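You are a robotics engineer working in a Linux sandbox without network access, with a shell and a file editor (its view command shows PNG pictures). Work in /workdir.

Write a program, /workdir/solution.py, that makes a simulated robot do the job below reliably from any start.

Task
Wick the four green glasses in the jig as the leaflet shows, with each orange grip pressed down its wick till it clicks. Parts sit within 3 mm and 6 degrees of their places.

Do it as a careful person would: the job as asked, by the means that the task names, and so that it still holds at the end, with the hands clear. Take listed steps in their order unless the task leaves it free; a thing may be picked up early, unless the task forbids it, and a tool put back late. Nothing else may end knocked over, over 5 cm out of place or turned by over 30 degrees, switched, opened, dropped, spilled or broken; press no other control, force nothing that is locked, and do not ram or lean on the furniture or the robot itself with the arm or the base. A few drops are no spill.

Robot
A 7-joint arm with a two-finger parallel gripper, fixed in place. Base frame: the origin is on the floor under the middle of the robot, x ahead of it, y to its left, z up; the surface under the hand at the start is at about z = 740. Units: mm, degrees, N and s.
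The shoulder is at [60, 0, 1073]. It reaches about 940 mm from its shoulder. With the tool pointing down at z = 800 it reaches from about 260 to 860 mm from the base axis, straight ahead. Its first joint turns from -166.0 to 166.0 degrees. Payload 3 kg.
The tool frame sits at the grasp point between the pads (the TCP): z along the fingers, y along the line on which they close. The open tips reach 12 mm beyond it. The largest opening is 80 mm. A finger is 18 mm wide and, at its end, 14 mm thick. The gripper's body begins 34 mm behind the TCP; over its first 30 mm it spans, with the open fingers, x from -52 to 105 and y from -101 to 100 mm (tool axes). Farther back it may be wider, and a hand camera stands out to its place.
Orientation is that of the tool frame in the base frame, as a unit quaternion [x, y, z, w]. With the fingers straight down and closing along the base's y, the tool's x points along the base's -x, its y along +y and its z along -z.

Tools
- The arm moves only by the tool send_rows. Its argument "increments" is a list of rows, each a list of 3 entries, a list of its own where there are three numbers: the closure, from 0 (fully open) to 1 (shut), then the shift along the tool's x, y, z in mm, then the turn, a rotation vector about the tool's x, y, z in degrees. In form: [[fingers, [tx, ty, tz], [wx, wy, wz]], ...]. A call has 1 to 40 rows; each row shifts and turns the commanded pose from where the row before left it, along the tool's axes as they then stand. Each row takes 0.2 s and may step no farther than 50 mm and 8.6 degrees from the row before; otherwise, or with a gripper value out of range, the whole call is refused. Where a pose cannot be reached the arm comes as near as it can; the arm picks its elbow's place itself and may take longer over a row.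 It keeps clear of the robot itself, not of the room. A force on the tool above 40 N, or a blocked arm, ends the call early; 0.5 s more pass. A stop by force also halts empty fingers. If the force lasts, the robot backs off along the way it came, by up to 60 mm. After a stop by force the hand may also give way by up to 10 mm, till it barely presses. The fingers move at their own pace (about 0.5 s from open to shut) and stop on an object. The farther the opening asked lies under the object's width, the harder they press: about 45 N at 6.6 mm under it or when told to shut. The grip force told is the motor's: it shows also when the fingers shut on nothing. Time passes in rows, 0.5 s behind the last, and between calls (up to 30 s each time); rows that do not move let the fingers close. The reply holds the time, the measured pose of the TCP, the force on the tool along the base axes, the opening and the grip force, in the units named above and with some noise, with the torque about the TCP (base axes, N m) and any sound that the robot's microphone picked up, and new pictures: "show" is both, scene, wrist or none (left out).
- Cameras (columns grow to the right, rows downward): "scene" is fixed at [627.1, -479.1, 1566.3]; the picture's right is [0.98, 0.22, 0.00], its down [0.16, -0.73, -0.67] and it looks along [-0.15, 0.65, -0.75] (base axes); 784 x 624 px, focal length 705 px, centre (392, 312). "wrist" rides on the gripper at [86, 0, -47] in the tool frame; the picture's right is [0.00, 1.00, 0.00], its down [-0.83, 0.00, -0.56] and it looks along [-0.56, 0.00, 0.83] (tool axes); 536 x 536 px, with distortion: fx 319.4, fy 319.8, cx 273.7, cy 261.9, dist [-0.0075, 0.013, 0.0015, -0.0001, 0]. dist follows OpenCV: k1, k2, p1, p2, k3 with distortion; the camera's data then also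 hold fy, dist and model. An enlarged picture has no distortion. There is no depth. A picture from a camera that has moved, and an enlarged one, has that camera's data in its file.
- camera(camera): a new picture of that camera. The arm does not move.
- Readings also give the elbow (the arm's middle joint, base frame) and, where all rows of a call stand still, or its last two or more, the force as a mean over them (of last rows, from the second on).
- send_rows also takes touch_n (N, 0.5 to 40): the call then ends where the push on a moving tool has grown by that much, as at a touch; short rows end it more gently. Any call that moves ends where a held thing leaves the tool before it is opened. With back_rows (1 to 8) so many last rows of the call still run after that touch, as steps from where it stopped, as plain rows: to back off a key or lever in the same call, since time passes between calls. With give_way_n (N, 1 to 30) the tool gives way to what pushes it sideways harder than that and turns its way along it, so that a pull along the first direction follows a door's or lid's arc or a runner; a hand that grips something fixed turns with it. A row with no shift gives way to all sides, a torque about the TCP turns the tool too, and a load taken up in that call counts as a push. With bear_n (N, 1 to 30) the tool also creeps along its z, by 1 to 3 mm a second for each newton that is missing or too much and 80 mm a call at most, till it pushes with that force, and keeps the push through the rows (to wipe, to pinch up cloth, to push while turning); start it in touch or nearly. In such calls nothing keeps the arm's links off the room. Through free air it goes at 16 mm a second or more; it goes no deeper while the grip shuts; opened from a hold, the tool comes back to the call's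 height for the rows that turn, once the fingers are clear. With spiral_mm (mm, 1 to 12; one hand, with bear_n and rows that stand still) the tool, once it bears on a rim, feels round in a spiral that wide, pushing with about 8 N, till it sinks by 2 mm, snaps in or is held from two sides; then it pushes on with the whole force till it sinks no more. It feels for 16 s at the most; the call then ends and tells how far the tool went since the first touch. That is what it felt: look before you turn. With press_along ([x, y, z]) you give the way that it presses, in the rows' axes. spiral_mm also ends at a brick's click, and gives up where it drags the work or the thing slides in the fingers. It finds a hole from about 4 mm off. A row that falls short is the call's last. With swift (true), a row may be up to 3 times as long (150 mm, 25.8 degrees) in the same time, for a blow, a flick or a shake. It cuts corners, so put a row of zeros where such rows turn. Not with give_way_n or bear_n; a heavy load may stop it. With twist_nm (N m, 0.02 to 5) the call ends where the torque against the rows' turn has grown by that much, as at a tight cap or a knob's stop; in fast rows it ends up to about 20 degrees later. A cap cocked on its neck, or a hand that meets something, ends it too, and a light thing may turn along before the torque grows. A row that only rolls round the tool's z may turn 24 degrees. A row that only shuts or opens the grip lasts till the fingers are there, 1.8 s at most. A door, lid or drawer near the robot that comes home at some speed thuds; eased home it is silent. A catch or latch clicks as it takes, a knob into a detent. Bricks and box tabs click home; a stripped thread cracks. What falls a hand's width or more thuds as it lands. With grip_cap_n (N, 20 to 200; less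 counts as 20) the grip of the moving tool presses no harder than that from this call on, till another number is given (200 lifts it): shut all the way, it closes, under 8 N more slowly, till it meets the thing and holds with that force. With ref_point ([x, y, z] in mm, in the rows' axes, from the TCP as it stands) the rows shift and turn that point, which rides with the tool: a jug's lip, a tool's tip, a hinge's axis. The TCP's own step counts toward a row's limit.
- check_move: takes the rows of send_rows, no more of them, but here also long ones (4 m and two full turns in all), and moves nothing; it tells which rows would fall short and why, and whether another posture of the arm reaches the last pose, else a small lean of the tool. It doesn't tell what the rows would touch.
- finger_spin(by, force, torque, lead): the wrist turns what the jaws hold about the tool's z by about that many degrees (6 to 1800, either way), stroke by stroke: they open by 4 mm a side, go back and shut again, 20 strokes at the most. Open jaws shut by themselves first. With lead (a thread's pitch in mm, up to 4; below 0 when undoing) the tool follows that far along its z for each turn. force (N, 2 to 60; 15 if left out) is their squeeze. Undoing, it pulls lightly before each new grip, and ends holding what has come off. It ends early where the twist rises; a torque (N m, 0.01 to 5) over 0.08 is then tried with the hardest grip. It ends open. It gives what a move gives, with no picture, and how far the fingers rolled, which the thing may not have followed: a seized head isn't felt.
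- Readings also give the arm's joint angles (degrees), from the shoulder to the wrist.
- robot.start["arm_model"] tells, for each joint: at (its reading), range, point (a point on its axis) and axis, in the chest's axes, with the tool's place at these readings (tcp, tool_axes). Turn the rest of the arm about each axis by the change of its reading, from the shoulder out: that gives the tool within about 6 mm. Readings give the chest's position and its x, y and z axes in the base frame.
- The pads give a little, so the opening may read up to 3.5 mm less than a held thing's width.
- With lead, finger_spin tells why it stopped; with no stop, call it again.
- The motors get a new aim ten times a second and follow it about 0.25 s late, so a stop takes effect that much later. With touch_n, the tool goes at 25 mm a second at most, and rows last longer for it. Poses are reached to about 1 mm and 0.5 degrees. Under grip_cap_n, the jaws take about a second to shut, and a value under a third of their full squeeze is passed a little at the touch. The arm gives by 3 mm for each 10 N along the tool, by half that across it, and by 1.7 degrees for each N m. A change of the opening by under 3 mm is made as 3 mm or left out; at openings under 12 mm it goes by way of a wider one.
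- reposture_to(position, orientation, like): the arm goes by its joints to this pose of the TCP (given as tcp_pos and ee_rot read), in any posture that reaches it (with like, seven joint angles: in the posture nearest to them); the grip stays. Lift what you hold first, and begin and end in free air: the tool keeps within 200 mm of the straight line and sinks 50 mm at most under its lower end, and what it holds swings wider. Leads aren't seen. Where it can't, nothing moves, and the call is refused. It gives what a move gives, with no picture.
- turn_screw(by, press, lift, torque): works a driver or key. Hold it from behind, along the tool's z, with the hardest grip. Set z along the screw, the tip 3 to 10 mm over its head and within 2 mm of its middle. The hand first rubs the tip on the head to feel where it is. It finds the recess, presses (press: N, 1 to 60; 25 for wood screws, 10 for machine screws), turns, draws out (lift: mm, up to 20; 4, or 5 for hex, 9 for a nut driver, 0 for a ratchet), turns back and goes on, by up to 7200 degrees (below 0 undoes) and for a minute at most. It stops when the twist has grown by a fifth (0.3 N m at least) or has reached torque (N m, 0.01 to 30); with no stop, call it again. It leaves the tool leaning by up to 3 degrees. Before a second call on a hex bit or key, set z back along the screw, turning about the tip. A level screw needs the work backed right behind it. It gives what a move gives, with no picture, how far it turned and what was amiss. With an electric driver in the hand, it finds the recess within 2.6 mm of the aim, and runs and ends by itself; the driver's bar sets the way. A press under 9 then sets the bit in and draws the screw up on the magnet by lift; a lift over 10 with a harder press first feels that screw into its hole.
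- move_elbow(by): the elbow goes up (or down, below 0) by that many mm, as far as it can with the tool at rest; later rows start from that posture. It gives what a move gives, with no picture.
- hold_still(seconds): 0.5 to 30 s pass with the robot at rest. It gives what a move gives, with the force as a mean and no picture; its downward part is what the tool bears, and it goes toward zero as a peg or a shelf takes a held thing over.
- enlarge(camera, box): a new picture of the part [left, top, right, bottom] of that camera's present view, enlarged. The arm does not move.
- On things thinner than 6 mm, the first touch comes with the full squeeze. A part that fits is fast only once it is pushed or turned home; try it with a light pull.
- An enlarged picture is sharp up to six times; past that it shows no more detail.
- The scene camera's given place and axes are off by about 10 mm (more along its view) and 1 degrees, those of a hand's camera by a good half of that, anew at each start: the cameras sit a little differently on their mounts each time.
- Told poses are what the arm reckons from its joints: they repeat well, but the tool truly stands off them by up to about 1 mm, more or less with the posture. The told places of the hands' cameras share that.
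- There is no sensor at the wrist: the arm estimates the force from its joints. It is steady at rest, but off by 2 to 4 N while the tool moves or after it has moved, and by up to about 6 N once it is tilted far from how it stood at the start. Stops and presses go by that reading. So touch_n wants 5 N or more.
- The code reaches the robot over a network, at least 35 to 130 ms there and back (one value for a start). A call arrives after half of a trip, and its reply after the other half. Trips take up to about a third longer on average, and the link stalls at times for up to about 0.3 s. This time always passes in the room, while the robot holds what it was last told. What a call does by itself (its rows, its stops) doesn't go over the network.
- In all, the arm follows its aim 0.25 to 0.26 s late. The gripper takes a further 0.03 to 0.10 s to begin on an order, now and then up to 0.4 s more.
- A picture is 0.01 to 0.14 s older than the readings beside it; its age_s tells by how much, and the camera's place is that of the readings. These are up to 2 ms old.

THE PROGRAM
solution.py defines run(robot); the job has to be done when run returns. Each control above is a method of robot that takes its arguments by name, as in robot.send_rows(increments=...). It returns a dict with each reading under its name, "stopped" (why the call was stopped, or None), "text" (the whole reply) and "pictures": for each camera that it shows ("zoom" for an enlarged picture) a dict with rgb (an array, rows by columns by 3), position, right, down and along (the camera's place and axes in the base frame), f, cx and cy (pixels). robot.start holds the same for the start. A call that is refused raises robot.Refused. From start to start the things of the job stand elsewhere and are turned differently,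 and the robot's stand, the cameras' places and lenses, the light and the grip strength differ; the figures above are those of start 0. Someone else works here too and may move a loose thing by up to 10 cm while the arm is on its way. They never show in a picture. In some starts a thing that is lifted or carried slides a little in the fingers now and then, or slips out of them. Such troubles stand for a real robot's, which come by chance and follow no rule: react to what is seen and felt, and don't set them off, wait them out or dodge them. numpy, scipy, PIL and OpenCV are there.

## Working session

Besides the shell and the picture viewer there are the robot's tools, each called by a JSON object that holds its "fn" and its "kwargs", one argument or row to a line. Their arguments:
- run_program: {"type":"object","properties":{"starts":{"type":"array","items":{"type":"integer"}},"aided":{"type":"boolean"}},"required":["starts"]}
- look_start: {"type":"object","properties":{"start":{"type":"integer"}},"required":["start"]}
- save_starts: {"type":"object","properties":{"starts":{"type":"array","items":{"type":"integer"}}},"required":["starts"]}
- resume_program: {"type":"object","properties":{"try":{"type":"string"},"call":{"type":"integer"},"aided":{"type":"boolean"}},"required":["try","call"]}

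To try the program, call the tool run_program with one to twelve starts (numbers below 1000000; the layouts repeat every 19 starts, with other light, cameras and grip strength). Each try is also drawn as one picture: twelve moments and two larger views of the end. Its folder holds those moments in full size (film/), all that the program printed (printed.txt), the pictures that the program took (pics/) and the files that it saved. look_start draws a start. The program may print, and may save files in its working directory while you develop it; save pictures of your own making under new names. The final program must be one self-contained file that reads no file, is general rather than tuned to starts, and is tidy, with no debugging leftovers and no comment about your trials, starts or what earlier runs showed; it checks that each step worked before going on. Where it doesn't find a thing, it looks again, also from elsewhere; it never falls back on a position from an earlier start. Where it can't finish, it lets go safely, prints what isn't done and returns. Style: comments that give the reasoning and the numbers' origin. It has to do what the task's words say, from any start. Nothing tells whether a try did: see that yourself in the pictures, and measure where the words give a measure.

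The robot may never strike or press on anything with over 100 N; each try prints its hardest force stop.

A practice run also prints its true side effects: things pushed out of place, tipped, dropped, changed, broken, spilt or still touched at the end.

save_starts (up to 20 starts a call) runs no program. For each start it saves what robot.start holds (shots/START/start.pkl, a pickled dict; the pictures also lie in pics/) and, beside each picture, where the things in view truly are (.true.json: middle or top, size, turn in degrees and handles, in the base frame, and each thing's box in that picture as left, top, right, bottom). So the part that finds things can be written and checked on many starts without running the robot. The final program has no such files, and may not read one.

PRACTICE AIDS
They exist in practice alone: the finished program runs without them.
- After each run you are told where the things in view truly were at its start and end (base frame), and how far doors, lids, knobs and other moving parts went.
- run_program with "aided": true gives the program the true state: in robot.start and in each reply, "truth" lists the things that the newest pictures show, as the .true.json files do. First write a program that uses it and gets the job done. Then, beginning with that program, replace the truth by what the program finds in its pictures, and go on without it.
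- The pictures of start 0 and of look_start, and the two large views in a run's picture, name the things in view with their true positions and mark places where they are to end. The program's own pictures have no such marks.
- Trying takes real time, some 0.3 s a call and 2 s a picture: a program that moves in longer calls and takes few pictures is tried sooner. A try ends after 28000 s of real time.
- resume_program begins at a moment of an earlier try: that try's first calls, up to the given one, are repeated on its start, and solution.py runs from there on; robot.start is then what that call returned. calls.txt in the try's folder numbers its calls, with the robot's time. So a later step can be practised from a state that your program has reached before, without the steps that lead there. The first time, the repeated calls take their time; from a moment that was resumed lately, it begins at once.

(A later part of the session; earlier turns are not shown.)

```bash
cd /workdir; cat src/50_plan.py src/60_job.py
```

```text
# ---------------------------------------------------------------- grasps and ways

AMPLE = 12.      # mm of clearance; more than this is no better


def let_go_opening(width):
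    """The fingers back off 7 mm a side, but less from a wick, where they may be in the glass's mouth."""
    return min(width + (14 if width > 5 else 10), OPEN)


class Room:
    """Tells how far the hand, and what it holds, keeps from everything else."""

    def __init__(self, bench, *left_out):
        self.bench = bench
        self.points = np.vstack([thing.skin() for thing in bench.others(*left_out)])
        self.tree = cKDTree(self.points)

    def headroom(self, points):
        """Height over the floor. Rags lie off the board's ends, heaped up to 100 mm; that is allowed for."""
        beyond = abs(apply(inv(self.bench.board.T), points)[:, 0]) - BOARD.size[0] / 2 - 45
        return points[:, 2] - self.bench.floor(points) - np.clip(1.3 * beyond, 0, 110)

    def gap(self, T, opening, held=None):
        """The least clearance, at most AMPLE. The body's shape is less well known, so it counts as 3 mm fatter."""
        local = apply(inv(T), self.points)
        least = self.headroom(apply(T, BODY_CORNERS)).min() - 3
        for boxes, extra in ((finger_boxes(opening), 0), (BODY_BOXES, 3)):
            near = ((local > boxes[:, 0].min(0) - AMPLE - extra) & (local < boxes[:, 1].max(0) + AMPLE + extra)).all(1)
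            if near.any():
                least = min(least, box_gaps(local[near], boxes).min() - extra)
        if held is not None:
            skin = apply(T @ held.in_hand, held.kind.skin)
            least = min(least, self.tree.query(skin, distance_upper_bound=AMPLE)[0].min() - 2, self.headroom(skin).min())
        return min(least, AMPLE)

    def tip_gap(self, T, width, opening):
        """How high the fingertips stay over the floor while they close, if they are up to 1 mm off."""
        x, y, z = np.meshgrid(np.linspace(-10, 10, 6), np.linspace(width / 2, opening / 2 + 15, 6), np.linspace(-6, TIP, 6))
        tips = np.stack([x, y, z], -1).reshape(-1, 3)
        return self.headroom(apply(T, np.vstack([tips, tips * (1, -1, 1)]))).min()


BODY_CORNERS = np.vstack([corners(*box) for box in BODY_BOXES])


class Hold:
    """A way to take a part: the tool's pose in the part's own axes, and the width between the pads."""

    def __init__(self, kind, spin, pitch, along=0.):
        R = hand(spin, pitch)
        corner = 9 * (abs(R[2, 0]) + abs(R[2, 2]))       # how far the pads reach down from their middle
        # Glass and wick are taken by the top. At the seat the pads have to stay 2 mm over the glass's rim
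        # with a bar, and 2 mm over the bar with a grip.
        height = {GLASS: 46., WICK: 70., BAR: BAR_STEP + 2 + corner, GRIP: 2 + corner}[kind]
        self.G = pose(((0, 0, height + along) if kind.round else (along, 0, height)) - R @ PAD, R)
        by_ends = kind is BAR and spin % 180 != 0
        self.width = 3. if kind is WICK else kind.size[0 if by_ends else 1]
        self.cost = abs(along) / 20 + 1.5 * by_ends
        self.key = (pitch, along, 0 if kind.round else spin % 180)       # holds with one key are set down alike


def holds(part):
    """All holds worth trying. Round parts that lean or lie are taken with the fingers level."""
    pitches = np.arange(-90., 91., 7.5) if part.tilt < 135 else np.arange(90., 271., 7.5)
    if not part.kind.round:
        return [Hold(BAR, spin, pitch, along) for pitch in pitches for spin in (0, 90, 180, 270)
                for along in ((0, -12, 12, -24, 24) if spin % 180 == 0 else (0,))]
    spins = np.arange(0., 360., 15.) + heading(part.T[2, :3])
    return [Hold(part.kind, spin, pitch, along) for pitch in pitches for spin in spins
            for along in ((0, 6, 11) if part.kind is WICK else (0,))]


def awkwardness(T, arm):
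    """A cost for the hand's lean and the wrist's winding; endless where the arm cannot or should not go."""
    _, pitch, roll = hand_angles(T[:3, :3])
    if not (-50 < pitch < 70 and abs(roll) < 20 and arm.reaches(T)):
        return np.inf
    return (pitch / 25) ** 2 + abs(pitch) / 30 + (roll / 6) ** 2 + (wrap(hand_angles(T[:3, :3])[0] - arm.bearing(T[:3, 3])) / 200) ** 2


def tightness(gap):
    return np.inf if gap < 1.5 else 12 / gap - 12 / AMPLE


class Plan:
    """How one part is taken (pick: the tool's pose) and where it goes (goal: the part's pose)."""

    def __init__(self, part, hold, pick, opening, goal, site, cost):
        self.part, self.hold, self.pick, self.opening = part, hold, pick, opening
        self.goal, self.site, self.cost = goal, site, cost


def take_with(part, hold, room):
    """The tool's pose, the opening and the cost of taking the part so."""
    best = None, None, np.inf
    for spare, cost in ((8, 0), (4, .8)):
        opening = min(hold.width + 2 * spare, OPEN)
        T = part.T @ hold.G
        T = shifted(T, UP * max(1 - room.tip_gap(T, hold.width, opening), 0))
        # After that lift the pads must still cover the part's middle line, and the palm must clear it.
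        local = apply(inv(T), part.skin())
        between = (abs(local[:, 0]) < 8) & (local[:, 2] < TIP - 2.5) & (local[:, 2] > -5)
        if not between.any() or np.ptp(local[between, 1]) < .93 * hold.width or box_gaps(local, BODY_BOXES).min() < 5:
            continue
        cost += tightness(min(room.gap(T, opening), room.gap(T, hold.width)))
        if cost < best[2]:
            best = T, opening, cost
        if cost < .8:
            break
    return best


def best_plan(part, ends, bench, arm):
    """The easiest way to take the part and bring it to an end; None if there is none.

    ends(G) lists the ends for a hold G as (the part's pose, site, cost).
    """
    room, best, known = Room(bench, part), None, {}
    for cost, hold in sorted(((hold.cost + awkwardness(part.T @ hold.G, arm), hold) for hold in holds(part)),
                             key=lambda pair: pair[0]):
        limit = np.inf if best is None else best.cost
        if cost >= limit:
            break
        pick, opening, more = take_with(part, hold, room)
        if cost + more >= limit:
            continue
        G = inv(part.T) @ pick
        key = hold.key + (round(float(np.linalg.norm(G[:3, 3] - hold.G[:3, 3]))),)
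        if key not in known:
            known[key] = best_end(G, hold.width, ends(G), room, arm)
        tool, site, last = known[key]
        if cost + more + last < limit:
            best = Plan(part, hold, pick, opening, tool @ inv(G), site, cost + more + last)
    return best


def best_end(G, width, ends, room, arm):
    """The end that leaves the hand most at ease: the tool's pose there, the site and the cost."""
    best = None, None, np.inf
    for cost, T, site in sorted(((cost + awkwardness(goal @ G, arm), goal @ G, site) for goal, site, cost in ends),
                                key=lambda end: end[0]):
        if cost >= best[2]:
            break
        opening = let_go_opening(width)
        cost += tightness(min(room.gap(T, width), room.gap(T, opening)))
        if cost < best[2] and room.tip_gap(T, width, opening) > .5:
            best = T, site, cost
    return best


def seats(kind, sites, bench):
    """Ends at these sites, with each turn that the part may have there."""
    ends = [(bench.seat(kind, site) @ flat((0, 0, 0), yaw), site, .05 * n)
            for n, site in enumerate(sites) for yaw in range(0, 360, 15 if kind.round else 180)]
    return lambda G: ends


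def clearings(part, bench):
    """Ends on a free patch of the board, the more upright the better, for a part that needs a new hold."""
    kind = part.kind
    grid = Chart(bench.board.T, (-340, -110), (341, 111), 20).points.reshape(-1, 3) + UP * BOARD.size[2]
    free = np.min([thing.gaps(grid) for thing in bench.others(part)], 0)
    merit = np.minimum(free, 110) - np.linalg.norm(grid - part.middle, axis=1) / 15 - abs(np.linalg.norm(grid[:, :2], axis=1) - 560) / 8
    merit[free < 45] = -np.inf
    spots = []
    while len(spots) < 3 and np.isfinite(merit.max()):
        spots.append(grid[merit.argmax()])
        merit[np.linalg.norm(grid - spots[-1], axis=1) < 80] = -np.inf

    def ends(G):
        found = []
        for pitch in np.arange(-30., 46., 7.5):
            R = hand(0, pitch) @ G[:3, :3].T
            tilt = angle_between(R[:, 2], UP)
            rest = 90 * round(tilt / 90)
            # Bars and grips drop flat from 20 degrees (they tip at 37 and more); the tall parts must stand true.
            if abs(tilt - rest) < (20 if kind in (BAR, GRIP) or rest else 4) and (kind.round or abs(R[2, 0]) < .1):
                for spot in spots:
                    T = shifted(bench.rested(kind, R, spot), -spot)
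                    found += [(flat(spot, yaw) @ T, None, rest / 12 + abs(tilt - rest) / 8) for yaw in range(0, 360, 30)]
        return found
    return ends


def way(start, goal, room, arm, opening, held):
    """Stops that lead up, across and down to the goal, no higher than needed; None if there are none."""
    middle = (start[:3, 3] + goal[:3, 3]) / 2
    middle[:2] *= min(1, 600 / np.linalg.norm(middle[:2]))
    # The way clears a glass wherever someone may have put one, and leaves room for a load that slides down.
    sag = UP * (0 if held is None else 8)
    hangs = TIP if held is None else max(TIP, start[2, 3] - apply(start @ held.in_hand, held.kind.skin)[:, 2].min())
    lowest = room.bench.board.top + GLASS.size[2] + hangs + 8
    for z in np.arange(max(start[2, 3], goal[2, 3], lowest), 1200, 15):
        # Straight across, or by way of a place near the robot where the hand has room to turn.
        for via in ([], [pose(middle, start[:3, :3]), pose(middle, goal[:3, :3])]):
            stops = [arm.within_reach(pose((*T[:2, 3], z), T[:3, :3]), 8) for T in [start, *via, goal]]
            poses = stops[:1] + [T for A, B in zip(stops, stops[1:]) for T in arm.between(A, B, 15, 7)]
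            if all(arm.reaches(T, 12) for T in poses) and all(room.gap(shifted(T, -sag), opening, held) >= AMPLE - 3 for T in poses):
                return stops + [goal]
    return None
# ---------------------------------------------------------------- getting about and looking

LOOK_HEIGHT = 55.      # mm above a grasp: the part is then in the middle of the picture, clear of the fingers


class Load:
    """The part that is in the fingers."""

    def __init__(self, part, in_hand, width, full_width):
        self.part, self.kind, self.in_hand, self.width = part, part.kind, in_hand, width
        self.share = (1 + width / full_width) / 2       # of its width; the pads and the part give about alike
        self.misses = 0                                 # how often it has failed to go to its seat with this hold


class Scout:
    """Moves the hand about and keeps the bench up to date."""

    def __init__(self, robot):
        self.robot = robot
        self.arm = Arm(robot)
        self.eye = Eye(robot, self.arm)
        self.bench = None
        self.held = None
        self.sweeps = 0

    def check_hold(self):
        if self.held is not None and self.arm.width < .4 * self.held.width:
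            load, self.held = self.held, None
            raise Trouble(f'the {load.kind.name} slipped out of the fingers', near=self.arm.tool[:3, 3])

    def go(self, *stops, **options):
        """Move in free air; a stop there means that something is not as it was thought to be."""
        done = self.arm.move(*stops, **options)
        self.check_hold()
        if not done:
            raise Trouble(f'a move was cut short ({self.arm.stopped})', near=self.arm.tool[:3, 3])

    def travel(self, goal):
        stops = [goal] if self.bench is None else way(self.arm.aim, goal, Room(self.bench), self.arm, self.arm.width, self.held)
        if stops is None:
            raise Trouble('there is no clear way')
        self.go(*stops, still=3)
        self.arm.raise_elbow()
        self.check_hold()

    def feel_to(self, goal, force, gentle=6.):
        """Move straight to the goal until something pushes back; says whether something did.

        The arm stops 0.25 s late, so the last millimetres go at 10 mm/s, which adds under 10 N.
        """
        start = self.arm.aim
        length = np.linalg.norm(goal[:3, 3] - start[:3, 3])
        near = shifted(goal, (start[:3, 3] - goal[:3, 3]) * min(gentle / max(length, 1e-6), 1))
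        poses = self.arm.between(start, near, 5) * int(length > gentle) + self.arm.between(near, goal, 2)
        touched = not self.arm.follow(poses + poses[-1:], touch_n=force)
        self.check_hold()
        return touched

    def masked(self, view):
        """The view, with what the held part covers counted as unseen."""
        if self.held is not None:
            view.hand.append((view.tool @ self.held.in_hand, self.held.kind.boxes))
        return view

    def find_jig(self):
        """Look down from high up: first where the scene camera is aimed, then to either side and nearer."""
        scene = self.robot.start['pictures']['scene']
        aim = np.add(scene['position'], np.multiply(scene['along'], (TABLE_GUESS - scene['position'][2]) / scene['along'][2]))
        for aside, radius in ((0, np.hypot(*aim[:2]) - 40), (-30, 500), (30, 500), (-60, 500), (60, 500)):
            bearing = heading(aim) + aside
            self.travel(pose(np.clip(radius, 400, 650) * level(bearing) + UP * (TABLE_GUESS + 430), hand(bearing, 20)))
            view = self.eye.look()
            chart = Chart(flat(view.eye + 420 * view.pose[:3, 2], 0), (-480, -480), (480, 480), 5)
            jig = find_block(JIG, [view], chart, TABLE_GUESS + BOARD.size[2], 15)
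            if jig is not None:
                return jig, view
        raise Trouble('the jig is not to be seen')

    def facing(self, T):
        """The same level pose, turned half round if need be, so that its y points away from the robot."""
        return T if T[:3, 1] @ level(self.arm.bearing(T[:3, 3])) > 0 else T @ flat((0, 0, 0), 180)

    def tour(self, frame, stops):
        """Pictures from (along, across, height, yaw, pitch, roll), all counted from the frame."""
        views = []
        for u, v, z, yaw, pitch, roll in stops:
            T = self.arm.within_reach(pose(apply(frame, (u, v, z)), hand(heading(frame[:3, 1]) + yaw, pitch, roll)))
            if self.arm.reaches(T) and (self.bench is None or Room(self.bench).gap(T, self.arm.width, self.held) >= AMPLE):
                self.travel(T)
                views.append(self.masked(self.eye.look()))
        return views

    def set_up(self):
        """Calibrate the hand camera and find all that stays put. Returns pictures of the whole board."""
        jig, first = self.find_jig()
        frame = self.facing(jig.T)
        sweep = self.tour(frame, [(u, -30, 280, 0, 18, 0) for u in (-280, -95, 95, 280)])
        views = list(sweep)
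        for again in range(3):
            # The jig's grain and the leaflet, seen with the hand turned and leant every way.
            views += self.tour(shifted(frame, UP * 25 * again), [
                (100, 30, 240, 60, 0, 15), (90, 10, 190, 30, -10, 0), (0, 20, 220, 0, 25, 0),
                (-90, 10, 190, -30, -10, 0), (-100, 30, 240, -60, 0, -15)])
            found = calibrate([first] + views)
            if found is None:
                continue
            self.eye.fix, points = found
            # Most of what lies round the jig is bare board.
            around = Chart(frame, (-340, -170), (340, 100), 8).points
            bare = ~jig.covers(around, 35)
            self.eye.grey = np.median(np.vstack([sample(view.smooth, view.pixels(around))[view.sees(around) & bare]
                                                 for view in sweep]), 0)
            for view in [first] + views:
                view.update()
            on_top = points[jig.covers(points, -5) & (abs(points[:, 2] - jig.top) < 20)]
            floor = np.median(on_top[:, 2]) - JIG.size[2] if len(on_top) > 20 else jig.T[2, 3]
            chart = Chart(frame, (-560, -340), (560, 340), 4)
            blocks = [find_block(BOARD, [first] + sweep, chart, floor - BOARD.size[2], .01),
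                      find_block(JIG, views, chart, floor, .01), find_block(STAND, views, chart, floor, .01)]
            leaflet = blocks[0] and find_leaflet(points, [first] + views, blocks[0])
            if all(blocks) and leaflet:
                for thing in blocks:
                    thing.T = self.facing(thing.T)
                self.bench = Bench(*blocks, leaflet)
                return views
        raise Trouble('the board, the jig, the stand or the leaflet could not be made out')

    def close_looks(self, place, size, count, *left_out):
        """Enlarged pictures of a place from well different sides, all with a clear line of sight."""
        room, blockers = Room(self.bench), self.bench.blockers(place, *left_out)
        probes = place + corners(*[[s * min(size / 4, 10)] * 2 + [z] for s, z in ((-1, 0), (1, 4))])
        options = []
        for yaw, pitch in itertools.product(range(0, 360, 30), (-15, 0, 15)):
            R = hand(self.arm.bearing(place) + yaw, pitch)
            camera = pose(R=R) @ self.eye.mount
            for distance in (170, 210, 260, 320):
                T = pose(place - camera[:3, 2] * (distance + size / 2) - camera[:3, 3], R)
                if self.arm.reaches(T) and room.gap(shifted(T, -UP * 10), self.arm.width, self.held) >= AMPLE:
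                    clear = in_sight(T[:3, 3] + camera[:3, 3], probes, blockers).mean()
                    options.append((T, camera[:3, 2], 60 * clear - distance / 8 - abs(wrap(yaw)) / 12 - abs(pitch) / 3))
                    break
        views = []
        while options and len(views) < count:
            options.sort(key=lambda o: o[2] + min([45] + [angle_between(o[1], v.pose[:3, 2]) for v in views]))
            T = options.pop()[0]
            if way(self.arm.aim, T, room, self.arm, self.arm.width, self.held):
                self.travel(T)
                views.append(self.masked(self.eye.look(place + corners([-size / 2] * 3, [size / 2] * 3))))
        return views

    def inspect(self, part):
        """Make out a part from close by; says whether it is there."""
        views = self.close_looks(part.middle, max(part.kind.size) + 16, 3, part)
        f = self.bench.make_out(part.kind, part.middle, heading(part.T[:3, 0]), views, part)
        part.doubted, part.confirmed = False, part.doubted
        if f.support > FAIR:
            part.T = f.T
        return f.support > FAIR and all(other.gaps(part.middle) > 2 for other in self.bench.of(part.kind) if other is not part)

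    def missing(self, kind):
        return len(SITES) - len(self.bench.of(kind)) - (self.held is not None and self.held.kind is kind)

    def count_in(self, kind, views):
        """Add to the bench such parts of that kind as these pictures show and it does not know yet."""
        bench = self.bench

        def add(fits):
            for f in sorted(fits, key=lambda f: -f.support):
                part = Thing(kind, f.T)
                if (self.missing(kind) and f.support > .25 and all(other.gaps(part.middle) > 2 for other in bench.of(kind))
                        and (f.support > SURE and part.tilt < 4 or self.inspect(part))):
                    bench.parts.append(part)
        if self.missing(kind) and kind is WICK:
            fits = [bench.refit(WICK, T, views, bench.blockers(T[:3, 3])) for T in bench.homes(WICK)]
            add(f for f in fits if f.support > FAIR)
            if self.missing(kind):
                add(bench.stray_wicks(views))
        elif self.missing(kind):
            add(bench.make_out(kind, place, yaw, views, upright_only=True) for place, yaw, _ in bench.spot(kind, views))
        bench.settle()

    def follow_blocks(self, views):
        """If the jig or the stand has been moved, move it on the bench too, with what is in it."""
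        bench = self.bench
        for thing in (bench.jig, bench.stand):
            thing.doubted, thing.confirmed = False, thing.doubted
            load = [part for part in bench.parts if thing.covers(part.middle)]
            here = fit(thing.kind, thing.T, views, 3, [1, 1, .01, .01, .01, .3], bench.blockers(thing.middle, thing))
            if here.seen > .5 and here.support < .5:
                found = find_block(thing.kind, views, Chart(thing.T, (-330, -240), (330, 240), 4), thing.T[2, 3], .01)
                if found is not None:
                    T = min(found.T, found.T @ flat((0, 0, 0), 180), key=lambda T: angle_between(T[:3, 0], thing.T[:3, 0]))
                    for part in load:
                        part.T = T @ inv(thing.T) @ part.T
                    thing.T = T

    def take_stock(self, views, near, radius):
        """Check the known parts within that radius against the pictures, then add those that were missing."""
        bench = self.bench
        self.follow_blocks(views)
        for part in sorted(bench.parts, key=lambda part: -part.T[2, 3]):
            # A seated part is vouched for by the one that sits on it.
            bench.settle()
            covered = part.site is not None and any(other.site == part.site and other.T[2, 3] > part.T[2, 3] for other in bench.parts)
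            if part.doubted or not covered and np.linalg.norm((part.middle - near)[:2]) < radius:
                f = bench.refit(part.kind, part.T, views, bench.blockers(part.middle, part))
                unsure = f.seen > .5 and (f.support < FAIR or np.linalg.norm(f.T[:3, 3] - part.T[:3, 3]) > 3)
                if (part.doubted or unsure) and not self.inspect(part):
                    bench.parts.remove(part)
        for kind in SEATS:
            self.count_in(kind, views)

    def look_round(self, near):
        place = np.array([*near[:2], self.bench.jig.top + 10])
        self.take_stock(self.close_looks(place, 260, 4), place, 130)

    def sweep(self):
        """Look over the whole board, each time from another side."""
        self.sweeps += 1
        yaw, pitch = ((0, 5), (35, 10), (-35, 10))[self.sweeps % 3]
        stops = [(u, v, 270, yaw, pitch, 0) for v, row in ((-90, (-320, -105, 105, 320)), (70, (290, 95, -95, -290))) for u in row]
        self.take_stock(self.tour(self.bench.board.T, stops), self.bench.board.middle, np.inf)
```

```bash
cd /workdir; cat src/70_work.py; cat exp/dbg.py; cat dev/sum.py
```

```text
# ---------------------------------------------------------------- the job

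class Job(Scout):
    def __init__(self, robot):
        super().__init__(robot)
        self.clicked = set()      # the sites whose grip has clicked

    def doubt(self, part, why):
        part.doubted = True
        return Trouble(f'the {part.kind.name} {why}', near=part.middle)

    def adopt(self, thing, f):
        """Take over the fit from one view. The view may be a poor one, so a weak fit is let pass after a closer look."""
        confirmed, thing.confirmed = thing.confirmed, False
        if f.support > .45:
            thing.T = f.T
        elif f.support < .2 or not confirmed:
            raise self.doubt(thing, 'is not where it was')

    def pick(self, plan):
        part, kind, arm = plan.part, plan.part.kind, self.arm
        G = inv(part.T) @ plan.pick
        closing = plan.pick[:3, 1]
        up = unit(UP - closing * closing[2])
        arm.closure = 1 - plan.opening / OPEN
        self.travel(shifted(plan.pick, up * LOOK_HEIGHT))
        self.adopt(part, fit(kind, part.T, [self.eye.look()], 4, [3, 3, .5, .5, .5, 3], self.bench.blockers(part.middle, part)))
        pick = part.T @ G
        if Room(self.bench, part).gap(pick, plan.opening) < 1:
            raise Trouble(f'the fingers would not fit beside the {kind.name}')
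        self.go(shifted(pick, up * (LOOK_HEIGHT - 15)), still=2)
        if self.feel_to(pick, 7, gentle=0) and arm.tool[2, 3] > pick[2, 3] + 2:
            raise self.doubt(part, 'could not be reached: the fingers met something')
        arm.open_to(0)
        # The pads give, so the opening reads up to 3.5 mm short.
        if not max(plan.hold.width - 4, .8) < arm.width < plan.hold.width + 1.5:
            arm.open_to(plan.opening)
            raise self.doubt(part, 'was not caught')
        # The pads have centred and squared it, so it differs from the planned hold only within their plane.
        off = inv(arm.tool) @ part.T @ plan.hold.G
        off = pose(off[:3, 3] * (1, 0, 1), turn(turn_of(off[:3, :3]) * (0, 1, 0)))
        self.held = Load(part, off @ inv(plan.hold.G), arm.width, plan.hold.width)
        self.bench.parts.remove(part)

    def release(self, T):
        """Open the fingers and draw them up; the part is then taken to have that pose."""
        part = self.held.part
        self.arm.open_to(let_go_opening(self.held.width))
        part.T, part.site, self.held = T, None, None
        self.bench.parts.append(part)
        self.go(shifted(self.arm.aim, UP * LOOK_HEIGHT), step=15, still=3)
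        return part

    def move_tab(self, view, tab):
        """Note that the held wick's tab is at that point; its stem still runs through the pads, in their plane."""
        foot, stem = self.held.in_hand[:3, 3], self.held.in_hand[:3, 2]
        pinch, tab = foot + stem * ((PAD - foot) @ stem), apply(inv(view.tool), tab) * (1, 0, 1)
        self.held.in_hand = pose(tab, swing(stem, pinch - tab) @ self.held.in_hand[:3, :3])

    def see_held(self, view):
        """Measure how the part sits in the fingers; if it has slid much, the way to its seat has to be planned anew."""
        load, before = self.held, self.held.in_hand
        if load.kind is WICK:
            # Its creep down the fingers looks like a lean, so only a lean that could make it miss the glass is believed.
            tab = find_tab(view, apply(view.tool, before[:3, 3]), load.share)
            if tab is not None and np.linalg.norm(apply(inv(view.tool), tab) - before[:3, 3]) > 12:
                self.move_tab(view, tab)
        else:
            f = fit_held(load.kind.pinched(before[1, :3], load.share), before, view)
            now = inv(view.tool) @ f.T
            # Too little of a held glass shows to measure more than a plain slide. It is then set down and taken afresh.
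            plain = np.linalg.norm((now - before)[:3, 3]) > 8 and load.part.moves < 2
            if f.support > .4 and (load.kind is not GLASS or plain):
                load.in_hand = now
        if np.linalg.norm((load.in_hand - before)[:3, 3]) > 5 or angle_between(load.in_hand[:3, 2], before[:3, 2]) > 5:
            raise Trouble(f'the {load.kind.name} has slid in the fingers')

    def see_site(self, view, kind, site):
        """Where the seat is, judged by what the part is to rest in."""
        bench = self.bench
        seat = bench.seat(kind, site)[:3, 3]
        base = bench.jig if kind is GLASS else bench.at(BAR if kind is GRIP else GLASS, site)
        blockers = bench.blockers(seat, base) + [(glass.T, GLASS.boxes) for glass in bench.of(GLASS) if kind is GLASS]
        self.adopt(base, fit(base.kind, base.T, [self.masked(view)], 4, [2, 2, .2, .05, .05, .5], blockers, pivot=seat))
        return bench.seat(kind, site)[:3, 3] if kind is GLASS else np.array([*base.T[:2, 3], seat[2]])

    def lower_wick(self, seat):
        """Work the tab into the recess in the glass's floor, which leaves it half a millimetre a side."""
        load, arm = self.held, self.arm
        for _ in range(3):
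            end = seat @ inv(load.in_hand)
            self.go(shifted(end, UP * 15), step=10, still=2)
            # The wick creeps in the fingers and slides up them at about 6 N, so the touch may not be felt.
            self.feel_to(shifted(end, -UP), 6, gentle=16)
            # Now that the tab's height is known, one picture tells where it is.
            view = self.eye.look(seat[:3, 3] + ring(14, RECESS), 2)
            tab = find_tab(view, seat[:3, 3] + UP * RECESS / 2, load.share)
            if tab is None or np.linalg.norm((tab - seat[:3, 3])[:2]) < 3.5:
                break
            self.move_tab(view, view.at_height(tab, seat[2, 3] + RECESS))
        # The chamfer holds the tab by friction; a shrinking circle under a steady push works it down.
        top = pose((*end[:2, 3], arm.aim[2, 3]), end[:3, :3])
        arm.follow([shifted(top, min(2.5, 6 * (1 - s)) * level(900 * s) - UP * (1.5 + 4.5 * s))
                    for s in np.linspace(0, 1, 21)], touch_n=20)
        self.check_hold()

    def lower(self, end):
        """Lower the held part until it rests; says how far short of the end that is."""
        for force in (7, 7, 10):
            self.feel_to(shifted(end, -UP * 4), force, gentle=10)
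            short = self.arm.tool[2, 3] - end[2, 3]
            if short < 3:
                break
        return short

    def press(self, site):
        """Press the held grip down, harder and harder, until it clicks. Push fits take up to about 25 N."""
        for force in (12, 18, 25, 32):
            if self.arm.clicks:
                break
            self.feel_to(shifted(self.arm.aim, -UP * 14), force, gentle=14)
        if self.arm.clicks:
            self.clicked.add(site)

    def put_in(self, goal, site):
        """Carry the held part over its seat, lower it there, let go and check it."""
        load, kind, arm, bench = self.held, self.held.kind, self.arm, self.bench
        # It has to pass the jig's top, the glass's rim or the wick's tip.
        depth = {GLASS: JIG.size[2], WICK: SEATS[GLASS] + GLASS.size[2]}.get(kind, SEATS[WICK] + WICK.size[2]) - SEATS[kind]
        self.travel(shifted(goal, UP * (depth + 20)) @ inv(load.in_hand))
        view = self.eye.look()
        self.see_held(view)
        seat = pose(self.see_site(view, kind, site), goal[:3, :3])
        end = seat @ inv(load.in_hand)
        entry = shifted(end, UP * (depth + 4))
        if kind in (BAR, GRIP):
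            entry[:2, 3] += apply(bench.at(WICK, site).T, (0, 0, WICK.size[2]))[:2] - seat[:2, 3]
        self.go(entry, step=10, still=2)
        arm.clicks = 0
        if kind is WICK:
            self.lower_wick(seat)
        else:
            short = self.lower(end)
            if kind is GRIP and short < depth - 12:      # the wick's tip is well up in it
                self.press(site)
            elif short > (8 if kind is GLASS else 3):
                self.go(entry, step=10)
                raise Trouble(f'the {kind.name} would not go in')
        self.check_seat(self.release(seat), site)

    def check_seat(self, part, site):
        """See that the part has come to rest in its seat, and that the wick stands."""
        bench, views = self.bench, [self.eye.look()]
        if part.kind is WICK:             # a wick that leans along the line of sight looks upright
            views += self.close_looks(part.middle, 100, 2, part)
        for thing in [part] + [bench.at(WICK, site)] * (part.kind is BAR):
            spread = [.7, .7, .3, 4, 4, .01] if thing.kind is WICK else [2, 2, .7, .5, .5, 3]
            f = fit(thing.kind, thing.T, views, 4, spread, bench.blockers(thing.middle, thing), pivot=thing.T[:3, 3])
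            if f.support < (.7 if len(views) > 1 else .45) or not bench.sits(Thing(thing.kind, f.T), site):
                part.doubted = True
                raise self.doubt(thing, 'is not seated')
            thing.T = f.T
        part.site = site

    def put_down(self, goal):
        """Set the held part down on the board, and see how it has settled."""
        end = goal @ inv(self.held.in_hand)
        self.travel(shifted(end, UP * 30))
        self.feel_to(shifted(end, -UP * 10), 7, gentle=25)
        part = self.release(self.arm.tool @ self.held.in_hand)
        part.moves += 1
        if not self.inspect(part):
            raise self.doubt(part, 'is not where it was left')

    def press_again(self, site):
        """Take hold of a grip that is on its wick but has not clicked, and press it home."""
        grip = self.bench.at(GRIP, site)
        plan = best_plan(grip, lambda G: [(grip.T, site, 0)], self.bench, self.arm)
        if plan is None:
            raise Trouble('the grip cannot be taken hold of')
        self.pick(plan)
        self.arm.clicks = 0
        self.press(site)
        self.check_seat(self.release(pose((*grip.T[:2, 3], self.bench.seat(GRIP, site)[2, 3]), grip.T[:3, :3])), site)

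    def to_seats(self, part):
        """The ends for a part at the sites that need it next and are free."""
        return seats(part.kind, [site for site in SITES if self.bench.next_kind(site) is part.kind
                                 and all(other is part for other in self.bench.in_the_way(site))], self.bench)

    def take(self, kind):
        """Pick up a part that can go to its seat, or else one that is better set down elsewhere first."""
        bench, arm = self.bench, self.arm
        strays = [part for site in SITES if bench.next_kind(site) is kind for part in bench.in_the_way(site)]
        # Those that are in the way or lie askew go first, while there is a choice of sites.
        loose = sorted((part for part in bench.of(kind) if part.site is None),
                       key=lambda part: (part not in strays, -round(part.tilt / 20)))
        plans = itertools.chain((best_plan(part, clearings(part, bench), bench, arm) for part in strays if part.kind is not kind),
                                (best_plan(part, self.to_seats(part), bench, arm) for part in loose),
                                (best_plan(part, clearings(part, bench), bench, arm) for part in loose if part.moves < 3))
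        plan = next((plan for plan in plans if plan is not None), None)
        if plan is None:
            for part in bench.parts:
                part.doubted |= part in loose or part.site is not None and bench.next_kind(part.site) is kind
            raise Trouble(f'no {kind.name} is to be had')
        self.pick(plan)
        return plan.goal, plan.site

    def replan(self, kind):
        """A new end for the part in the fingers: a seat while that still promises well, else the board."""
        load, G = self.held, inv(self.held.in_hand)
        ends = [(goal, site, cost + 20) for goal, site, cost in clearings(load.part, self.bench)(G)]
        if load.kind is kind and load.misses < (1 if kind is GLASS else 3):
            ends += self.to_seats(load.part)(G)
        tool, site, _ = best_end(G, load.width, ends, Room(self.bench), self.arm)
        if tool is None:
            raise Trouble(f'there is nowhere to set the {load.kind.name} down')
        return tool @ load.in_hand, site

    def advance(self, kind):
        goal, site = self.take(kind) if self.held is None else self.replan(kind)
        if site is None:
            self.put_down(goal)
        else:
            self.put_in(goal, site)

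    def recover(self, trouble):
        """Draw the hand up, and look again at whatever is in doubt or missing."""
        arm, bench = self.arm, self.bench
        if self.held is not None:
            self.held.misses += 1
        # Empty fingers that have snapped shut open again only when they are clear.
        arm.move(shifted(arm.aim, UP * max(bench.jig.top + 130 - arm.aim[2, 3], 10)), step=15)
        if abs(arm.joints[2]) > 45 or 'out of reach' in str(trouble):
            arm.unwind(bench.jig.top + 330)
        if self.held is None:
            arm.open_to(OPEN)
        if trouble.near is not None:
            self.look_round(trouble.near)
        if any(map(self.missing, SEATS)) or any(part.doubted for part in bench.parts):
            self.sweep()

    def work(self):
        """Step by step as the leaflet goes: all glasses, all wicks, all bars, all grips."""
        views = self.set_up()
        for kind in SEATS:
            self.count_in(kind, views)
        trouble = Trouble('some parts have not been found') if any(map(self.missing, SEATS)) else None
        tries, presses, checked = dict.fromkeys(SEATS, 16), dict.fromkeys(SITES, 1), False
        for _ in range(100):
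            try:
                if trouble is not None:
                    last, trouble = trouble, None
                    self.recover(last)
                kind = next((kind for kind in SEATS if tries[kind] and kind in map(self.bench.next_kind, SITES)), None)
                silent = [site for site in SITES if self.bench.at(GRIP, site) and site not in self.clicked and presses[site]]
                if silent and self.held is None:
                    presses[silent[0]] -= 1
                    self.press_again(silent[0])
                elif kind is not None:
                    tries[kind] -= 1
                    self.advance(kind)
                elif self.held is not None:
                    self.advance(None)
                elif not checked:
                    checked = True
                    self.look_round(self.bench.jig.middle)
                else:
                    return
            except Trouble as new:
                trouble = new
            except self.robot.Refused as refusal:
                trouble = Trouble(f'the robot refused a call ({refusal})')

    def finish(self):
        """Leave the hand empty and clear, and tell what is not done."""
        arm, bench = self.arm, self.bench
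        if self.held is not None:
            self.feel_to(shifted(arm.aim, -UP * (arm.aim[2, 3] - bench.board.top)), 7)
            self.release(arm.tool @ self.held.in_hand)
        if bench is None:
            return print('Not done: nothing has been put together.')
        arm.move(arm.within_reach(pose((*arm.aim[:2, 3], max(arm.aim[2, 3], bench.jig.top + 220)), arm.aim[:3, :3])), step=30)
        for site in SITES:
            kind = bench.next_kind(site)
            if kind is not None or site not in self.clicked:
                print(f'Not done: pocket {site + 1}', f'lacks its {kind.name}.' if kind else 'has a grip that did not click.')


def run(robot):
    job = Job(robot)
    try:
        job.work()
    except Trouble as trouble:
        print('Stopped:', trouble)
    finally:
        job.finish()
# development wrapper: logs the steps, and the errors against the truth when aided
import traceback
_job=None; _out=open('steps.txt','w')
def say(*a): print(*a,file=_out,flush=True)
def uv(p):
    return np.round(apply(inv(_job.bench.jig.T),p)[:2]).astype(int).tolist()+[round(float(p[2]),1)] if _job and _job.bench else np.round(p).tolist()
def err(kind,T):
    C=[t for t in _job.robot.truth if t['name'].split()[-1]==kind.name]
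    if not C: return ''
    m=apply(T,kind.middle); t=min(C,key=lambda t:np.linalg.norm(t['centre']-m))
    return 'err %s tilt %.1f/%s'%(np.round(m-t['centre'],1),angle_between(T[:3,2],UP),t['tilt'])
_fit=fit; _quiet=[0]; _fits=[]
def fit(kind,guess,views,*a,**k):
    f=_fit(kind,guess,views,*a,**k)
    if not _quiet[0]:
        _fits.append((kind.name,guess,f.T,[v.n for v in views],a,k,f.support))
        say('      fit#%d'%(len(_fits)-1),kind.name,'v%d'%views[-1].n,'sup %.2f'%f.support,'moved',np.round(apply(f.T,kind.middle)-apply(guess,kind.middle),1),'%.1fdeg'%angle_between(f.T[:3,2],guess[:3,2]),err(kind,f.T))
    return f
def _wrap(owner,name,before=None,after=None,quiet=False):
    f=getattr(owner,name) if owner else globals()[name]
    def g(*a,**k):
        if before: before(*a,**k)
        _quiet[0]+=quiet; t=time.process_time()
        try: r=f(*a,**k)
        except Trouble as e:
            if not getattr(e,'said',0): say('  !!',name,e,'| t',_job.arm.reply['t'],'tcp',uv(_job.arm.tool[:3,3]),'w',_job.arm.width); e.said=1
            raise
        finally: _quiet[0]-=quiet; _cpu[name]=_cpu.get(name,0)+time.process_time()-t
        if after: after(r,*a,**k)
        return r
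    setattr(owner,name,g) if owner else globals().__setitem__(name,g)
_cpu={}; _nv=[0]
def _count(v,*a,**k): v.n=_nv[0]; _nv[0]+=1
_wrap(Eye,'look',after=_count)
def _ang(T): return np.round(hand_angles(T[:3,:3])).astype(int).tolist()
_wrap(Scout,'set_up',quiet=True,after=lambda r,j:say('setup fix',j.eye.fix[:3,3],turn_of(j.eye.fix[:3,:3]),'grey',j.eye.grey,'z %.1f'%j.bench.jig.T[2,3],[uv(t.T[:3,3]) for t in (j.bench.board,j.bench.stand,j.bench.leaflet)]))
_miss=[0]
_wrap(Scout,'count_in',quiet=True,before=lambda j,k,v:_miss.append(j.missing(k)),after=lambda r,j,kind,*a:_miss.pop() and say('count',kind.name,'missing',j.missing(kind),[(uv(p.middle),round(p.tilt),p.site) for p in j.bench.of(kind)]))
_last=[None]
_wrap(Bench,'make_out',after=lambda f,*a,**k:_last.__setitem__(0,f))
_wrap(Scout,'inspect',quiet=True,after=lambda r,j,part:say('   inspect',r,part.kind.name,uv(apply(_last[0].T,part.kind.middle)),'v%d'%(_nv[0]-1),'sup %.2f'%_last[0].support,np.round(_last[0].shares,2),err(part.kind,_last[0].T)))
_snaps={}
def _snap(j): _snaps[len(j.robot.log)]=[(t.kind.name,t.T.copy(),t.site) for t in [j.bench.board,j.bench.jig,j.bench.stand,j.bench.leaflet]+j.bench.parts],set(j.clicked)
_wrap(Job,'pick',before=lambda j,p:_snap(j) or say('PICK',p.part.kind.name,uv(p.part.middle),'tilt %d'%p.part.tilt,'hand',_ang(p.pick),'key',np.array(p.hold.key),'open',p.opening,'site',p.site,_ang(p.goal@inv(p.part.T)@p.pick),'cost %.1f'%p.cost,'call',len(j.robot.log)),after=lambda r,j,p:say('   width',j.arm.width,j.arm.reply['gripper_force']))
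_wrap(Scout,'feel_to',after=lambda r,j,goal,force,**k:r and say('   touch',force,'above goal %.1f'%(j.arm.tool[2,3]-goal[2,3]),'F',j.arm.force,j.arm.reply.get('heard',''),'' if 'changed by as much' in j.arm.stopped else j.arm.stopped))
_wrap(Job,'put_down',before=lambda j,g:say('   PUT DOWN',uv(g[:3,3]),'tilt %d'%angle_between(g[:3,2],UP)))
_wrap(Job,'replan',after=lambda r,j,k:say('   REPLAN site',r[1],_ang(r[0]@inv(j.held.in_hand)),'call',len(j.robot.log)))
_wrap(Scout,'look_round',before=lambda j,n:say('LOOK ROUND',uv(n),'v%d'%_nv[0],'call',len(j.robot.log)))
_wrap(Scout,'sweep',before=lambda j:say('SWEEP','v%d'%_nv[0]))
_wrap(Scout,'take_stock',quiet=True)
_wrap(Scout,'follow_blocks',before=lambda j,v:_last.append((j.bench.jig.T,j.bench.stand.T)),after=lambda r,j,v:[say('   NOTE block moved',t.kind.name,t.T[:3,3]-T[:3,3],err(t.kind,t.T)) for t,T in zip((j.bench.jig,j.bench.stand),_last.pop()) if not np.allclose(t.T,T)])
_wrap(Arm,'unwind',before=lambda a,z:say('   NOTE unwind',a.joints))
def _tab(r,view,near,share):
    W=[t for t in _job.robot.truth if 'wick' in t['name'].split()[-1]]
    t=min(W,key=lambda t:np.linalg.norm(t['centre'][:2]-near[:2])) if W else {}
    say('      tab v%d'%view.n,None if r is None else ((r-near)@view.tool[:3,:3]).round(2),'true z',t.get('foot_top_z',[0])[0],t.get('tilt'))
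_wrap(None,'find_tab',quiet=True,after=_tab)
def _held(f,kind,H,view):
    _fits.append((kind.name,view.tool@H,f.T,[view.n],(4,[3,.3,3,.5,5,.5]),{},f.support)); T=inv(view.tool)@f.T
    say('      held fit#%d'%(len(_fits)-1),kind.name,'v%d'%view.n,'sup %.2f'%f.support,'slid',(T-H)[:3,3].round(1),'%.1fdeg'%angle_between(T[:3,2],H[:3,2]),err(kind,f.T))
_wrap(None,'fit_held',quiet=True,after=_held)
for _n in ('advance','put_in','see_site','see_held','press_again','check_seat','recover'): _wrap(Job,_n)
for _n in ('travel','go'): _wrap(Scout,_n)
for _n in ('way','best_plan','calibrate','find_threads'): _wrap(None,_n)
_note=Arm.note
def _n2(s,r):
    _note(s,r)
    if r.get('heard') and 'snap' not in str(r['heard']): say('   HEARD',r['heard'],r['t'])
Arm.note=_n2
_Job=Job; _run=run
class Job(_Job):
    def __init__(s,robot):
        global _job
        _job=s; _Job.__init__(s,robot)
def run(robot):
    robot=Tap(robot)
    try: _run(robot)
    except Exception as e:
        say(traceback.format_exc()[-700:] if not isinstance(e,Trouble) else 'ENDED '+str(e)); print('ENDED',repr(e)[:150])
    say('cpu',{k:round(v) for k,v in _cpu.items() if v>2},'views',_nv[0])
    b=_job.bench
    robot.save(fix=_job.eye.fix,grey=_job.eye.grey,fits=_fits,snaps=_snaps,bench=b and [(t.kind.name,t.T,t.site) for t in [b.board,b.jig,b.stand,b.leaflet]+b.parts])
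"""sum.py RUN... : what was out of the ordinary"""
import sys,glob,re
for r in sys.argv[1:]:
  for d in sorted(glob.glob('/workdir/runs/'+r+'*')):
    L=open(d+'/steps.txt').read().split('\n'); print('==',d.split('/')[-1],'picks',sum(l.startswith('PICK') for l in L)); last=''; n=0
    for l in L:
        if l.startswith('PICK'): last=l
        odd='!!' in l or l.startswith(('ENDED','Traceback','  File')) or 'HEARD' in l or 'PUT DOWN' in l or 'Error' in l or 'NOTE' in l
        m=re.search(r'fit#.* sup ([\d.]+)',l)
        if m and float(m.group(1))<.5: odd=True
        m=re.search(r'err \[(.*?)\]',l)
        if m and 'fit#' in l and 2.8<max(abs(float(x)) for x in m.group(1).split())<25: odd=True
        if l.startswith('count') and 'missing 0' not in l: odd=True
        if odd:
            n+=1
            if n>int(__import__('os').environ.get('N',12)): continue
            if last: print(' ',re.sub(r'\s+',' ',last)[:130]); last=''
            print('    ',re.sub(r'\s+',' ',l)[:150])
    if n>12: print('   ... odd lines:',n)
```

```bash
cd /workdir; N=16 python3 dev/sum.py 022_start0 022_start13; ls runs/022_start0
```

```text
== 022_start0 picks 14
  PICK bar [256, 33, 758.3] tilt 0 hand [-13, 8, 0] key [ 7.5 24. 0. ] open 32 site 3 [45, 7, 0] cost 5.0 call 234
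      !! advance no bar is to be had | t 450.4 tcp [123, 27, 897.8] w 28.9
      !! advance no bar is to be had | t 555.9 tcp [115, 88, 889.4] w 80.0
      !! advance no bar is to be had | t 648.9 tcp [115, 89, 888.6] w 80.0
      !! advance no bar is to be had | t 748.3 tcp [115, 88, 889.2] w 80.0
      !! advance no bar is to be had | t 835.8 tcp [115, 87, 888.5] w 80.0
      !! advance no bar is to be had | t 925.5 tcp [115, 87, 888.7] w 80.0
      !! advance no bar is to be had | t 1018.2 tcp [115, 88, 888.8] w 80.0
      !! advance no bar is to be had | t 1110.3 tcp [116, 88, 888.3] w 80.0
      !! advance no bar is to be had | t 1200.4 tcp [115, 88, 889.3] w 80.0
      !! advance no bar is to be had | t 1288.2 tcp [115, 88, 889.1] w 80.0
      !! advance no bar is to be had | t 1381.2 tcp [115, 88, 889.3] w 80.0
      !! advance no bar is to be had | t 1474.0 tcp [115, 87, 889.2] w 80.0
      !! advance no bar is to be had | t 1576.7 tcp [115, 87, 889.2] w 80.0
  PICK grip [-73, 107, 759.5] tilt 0 hand [36, 15, 0] key [15. 0. 0.] open 31 site 3 [36, 15, 0] cost 6.5 call 925
      held fit#52 grip v292 sup 0.98 slid [-1.7 0.4 2.1] 4.1deg err [ 1.9 2.2 -3.3] tilt 3.7/0
   ... odd lines: 14
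== 022_start13 picks 18
  PICK glass [-249, -138, 781.7] tilt 0 hand [94, 0, 0] key [0. 0. 0.] open 68 site 0 [51, 0, 0] cost 0.0 call 67
      fit#0 glass v16 sup 0.03 moved [-2.8 -0.2 0. ] 0.0deg err [ 71.1 -42.5 -1.3] tilt 0.1/0
      !! pick the glass is not where it was | t 123.8 tcp [-249, -137, 855.2] w 68.0
  PICK bar [181, 146, 746.7] tilt 89 hand [47, 0, 0] key [-90. 0. 90.] open 80.0 site None [60, 0, 0] cost 10.4 call 286
      PUT DOWN [-277, 68, 759.0] tilt 89
  PICK bar [-279, 74, 759.4] tilt 89 hand [60, 0, 0] key [-90. 0. 90.] open 80.0 site None [60, 0, 0] cost 9.0 call 310
      PUT DOWN [-277, 68, 759.0] tilt 89
  PICK bar [-280, 75, 758.9] tilt 89 hand [61, 0, 0] key [-90. 0. 90.] open 80.0 site None [60, 0, 0] cost 9.0 call 328
      PUT DOWN [-277, 68, 759.0] tilt 89
      !! advance no bar is to be had | t 641.5 tcp [-250, 84, 886.7] w 80.1
      !! advance no bar is to be had | t 731.1 tcp [-251, 85, 887.2] w 80.1
      !! advance no bar is to be had | t 818.7 tcp [-251, 85, 887.4] w 80.1
      !! advance no bar is to be had | t 900.4 tcp [-252, 85, 886.7] w 80.1
      !! advance no bar is to be had | t 986.3 tcp [-252, 85, 887.1] w 80.1
      !! advance no bar is to be had | t 1076.3 tcp [-252, 85, 886.5] w 80.1
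      !! advance no bar is to be had | t 1160.8 tcp [-251, 84, 886.8] w 80.1
      !! advance no bar is to be had | t 1243.3 tcp [-251, 84, 887.0] w 80.1
      !! advance no bar is to be had | t 1327.6 tcp [-251, 85, 886.4] w 80.1
      !! advance no bar is to be had | t 1414.4 tcp [-252, 84, 886.6] w 80.1
   ... odd lines: 15
calls.txt
film
film.png
log.pkl
pics
printed.txt
solution.py
steps.txt
```

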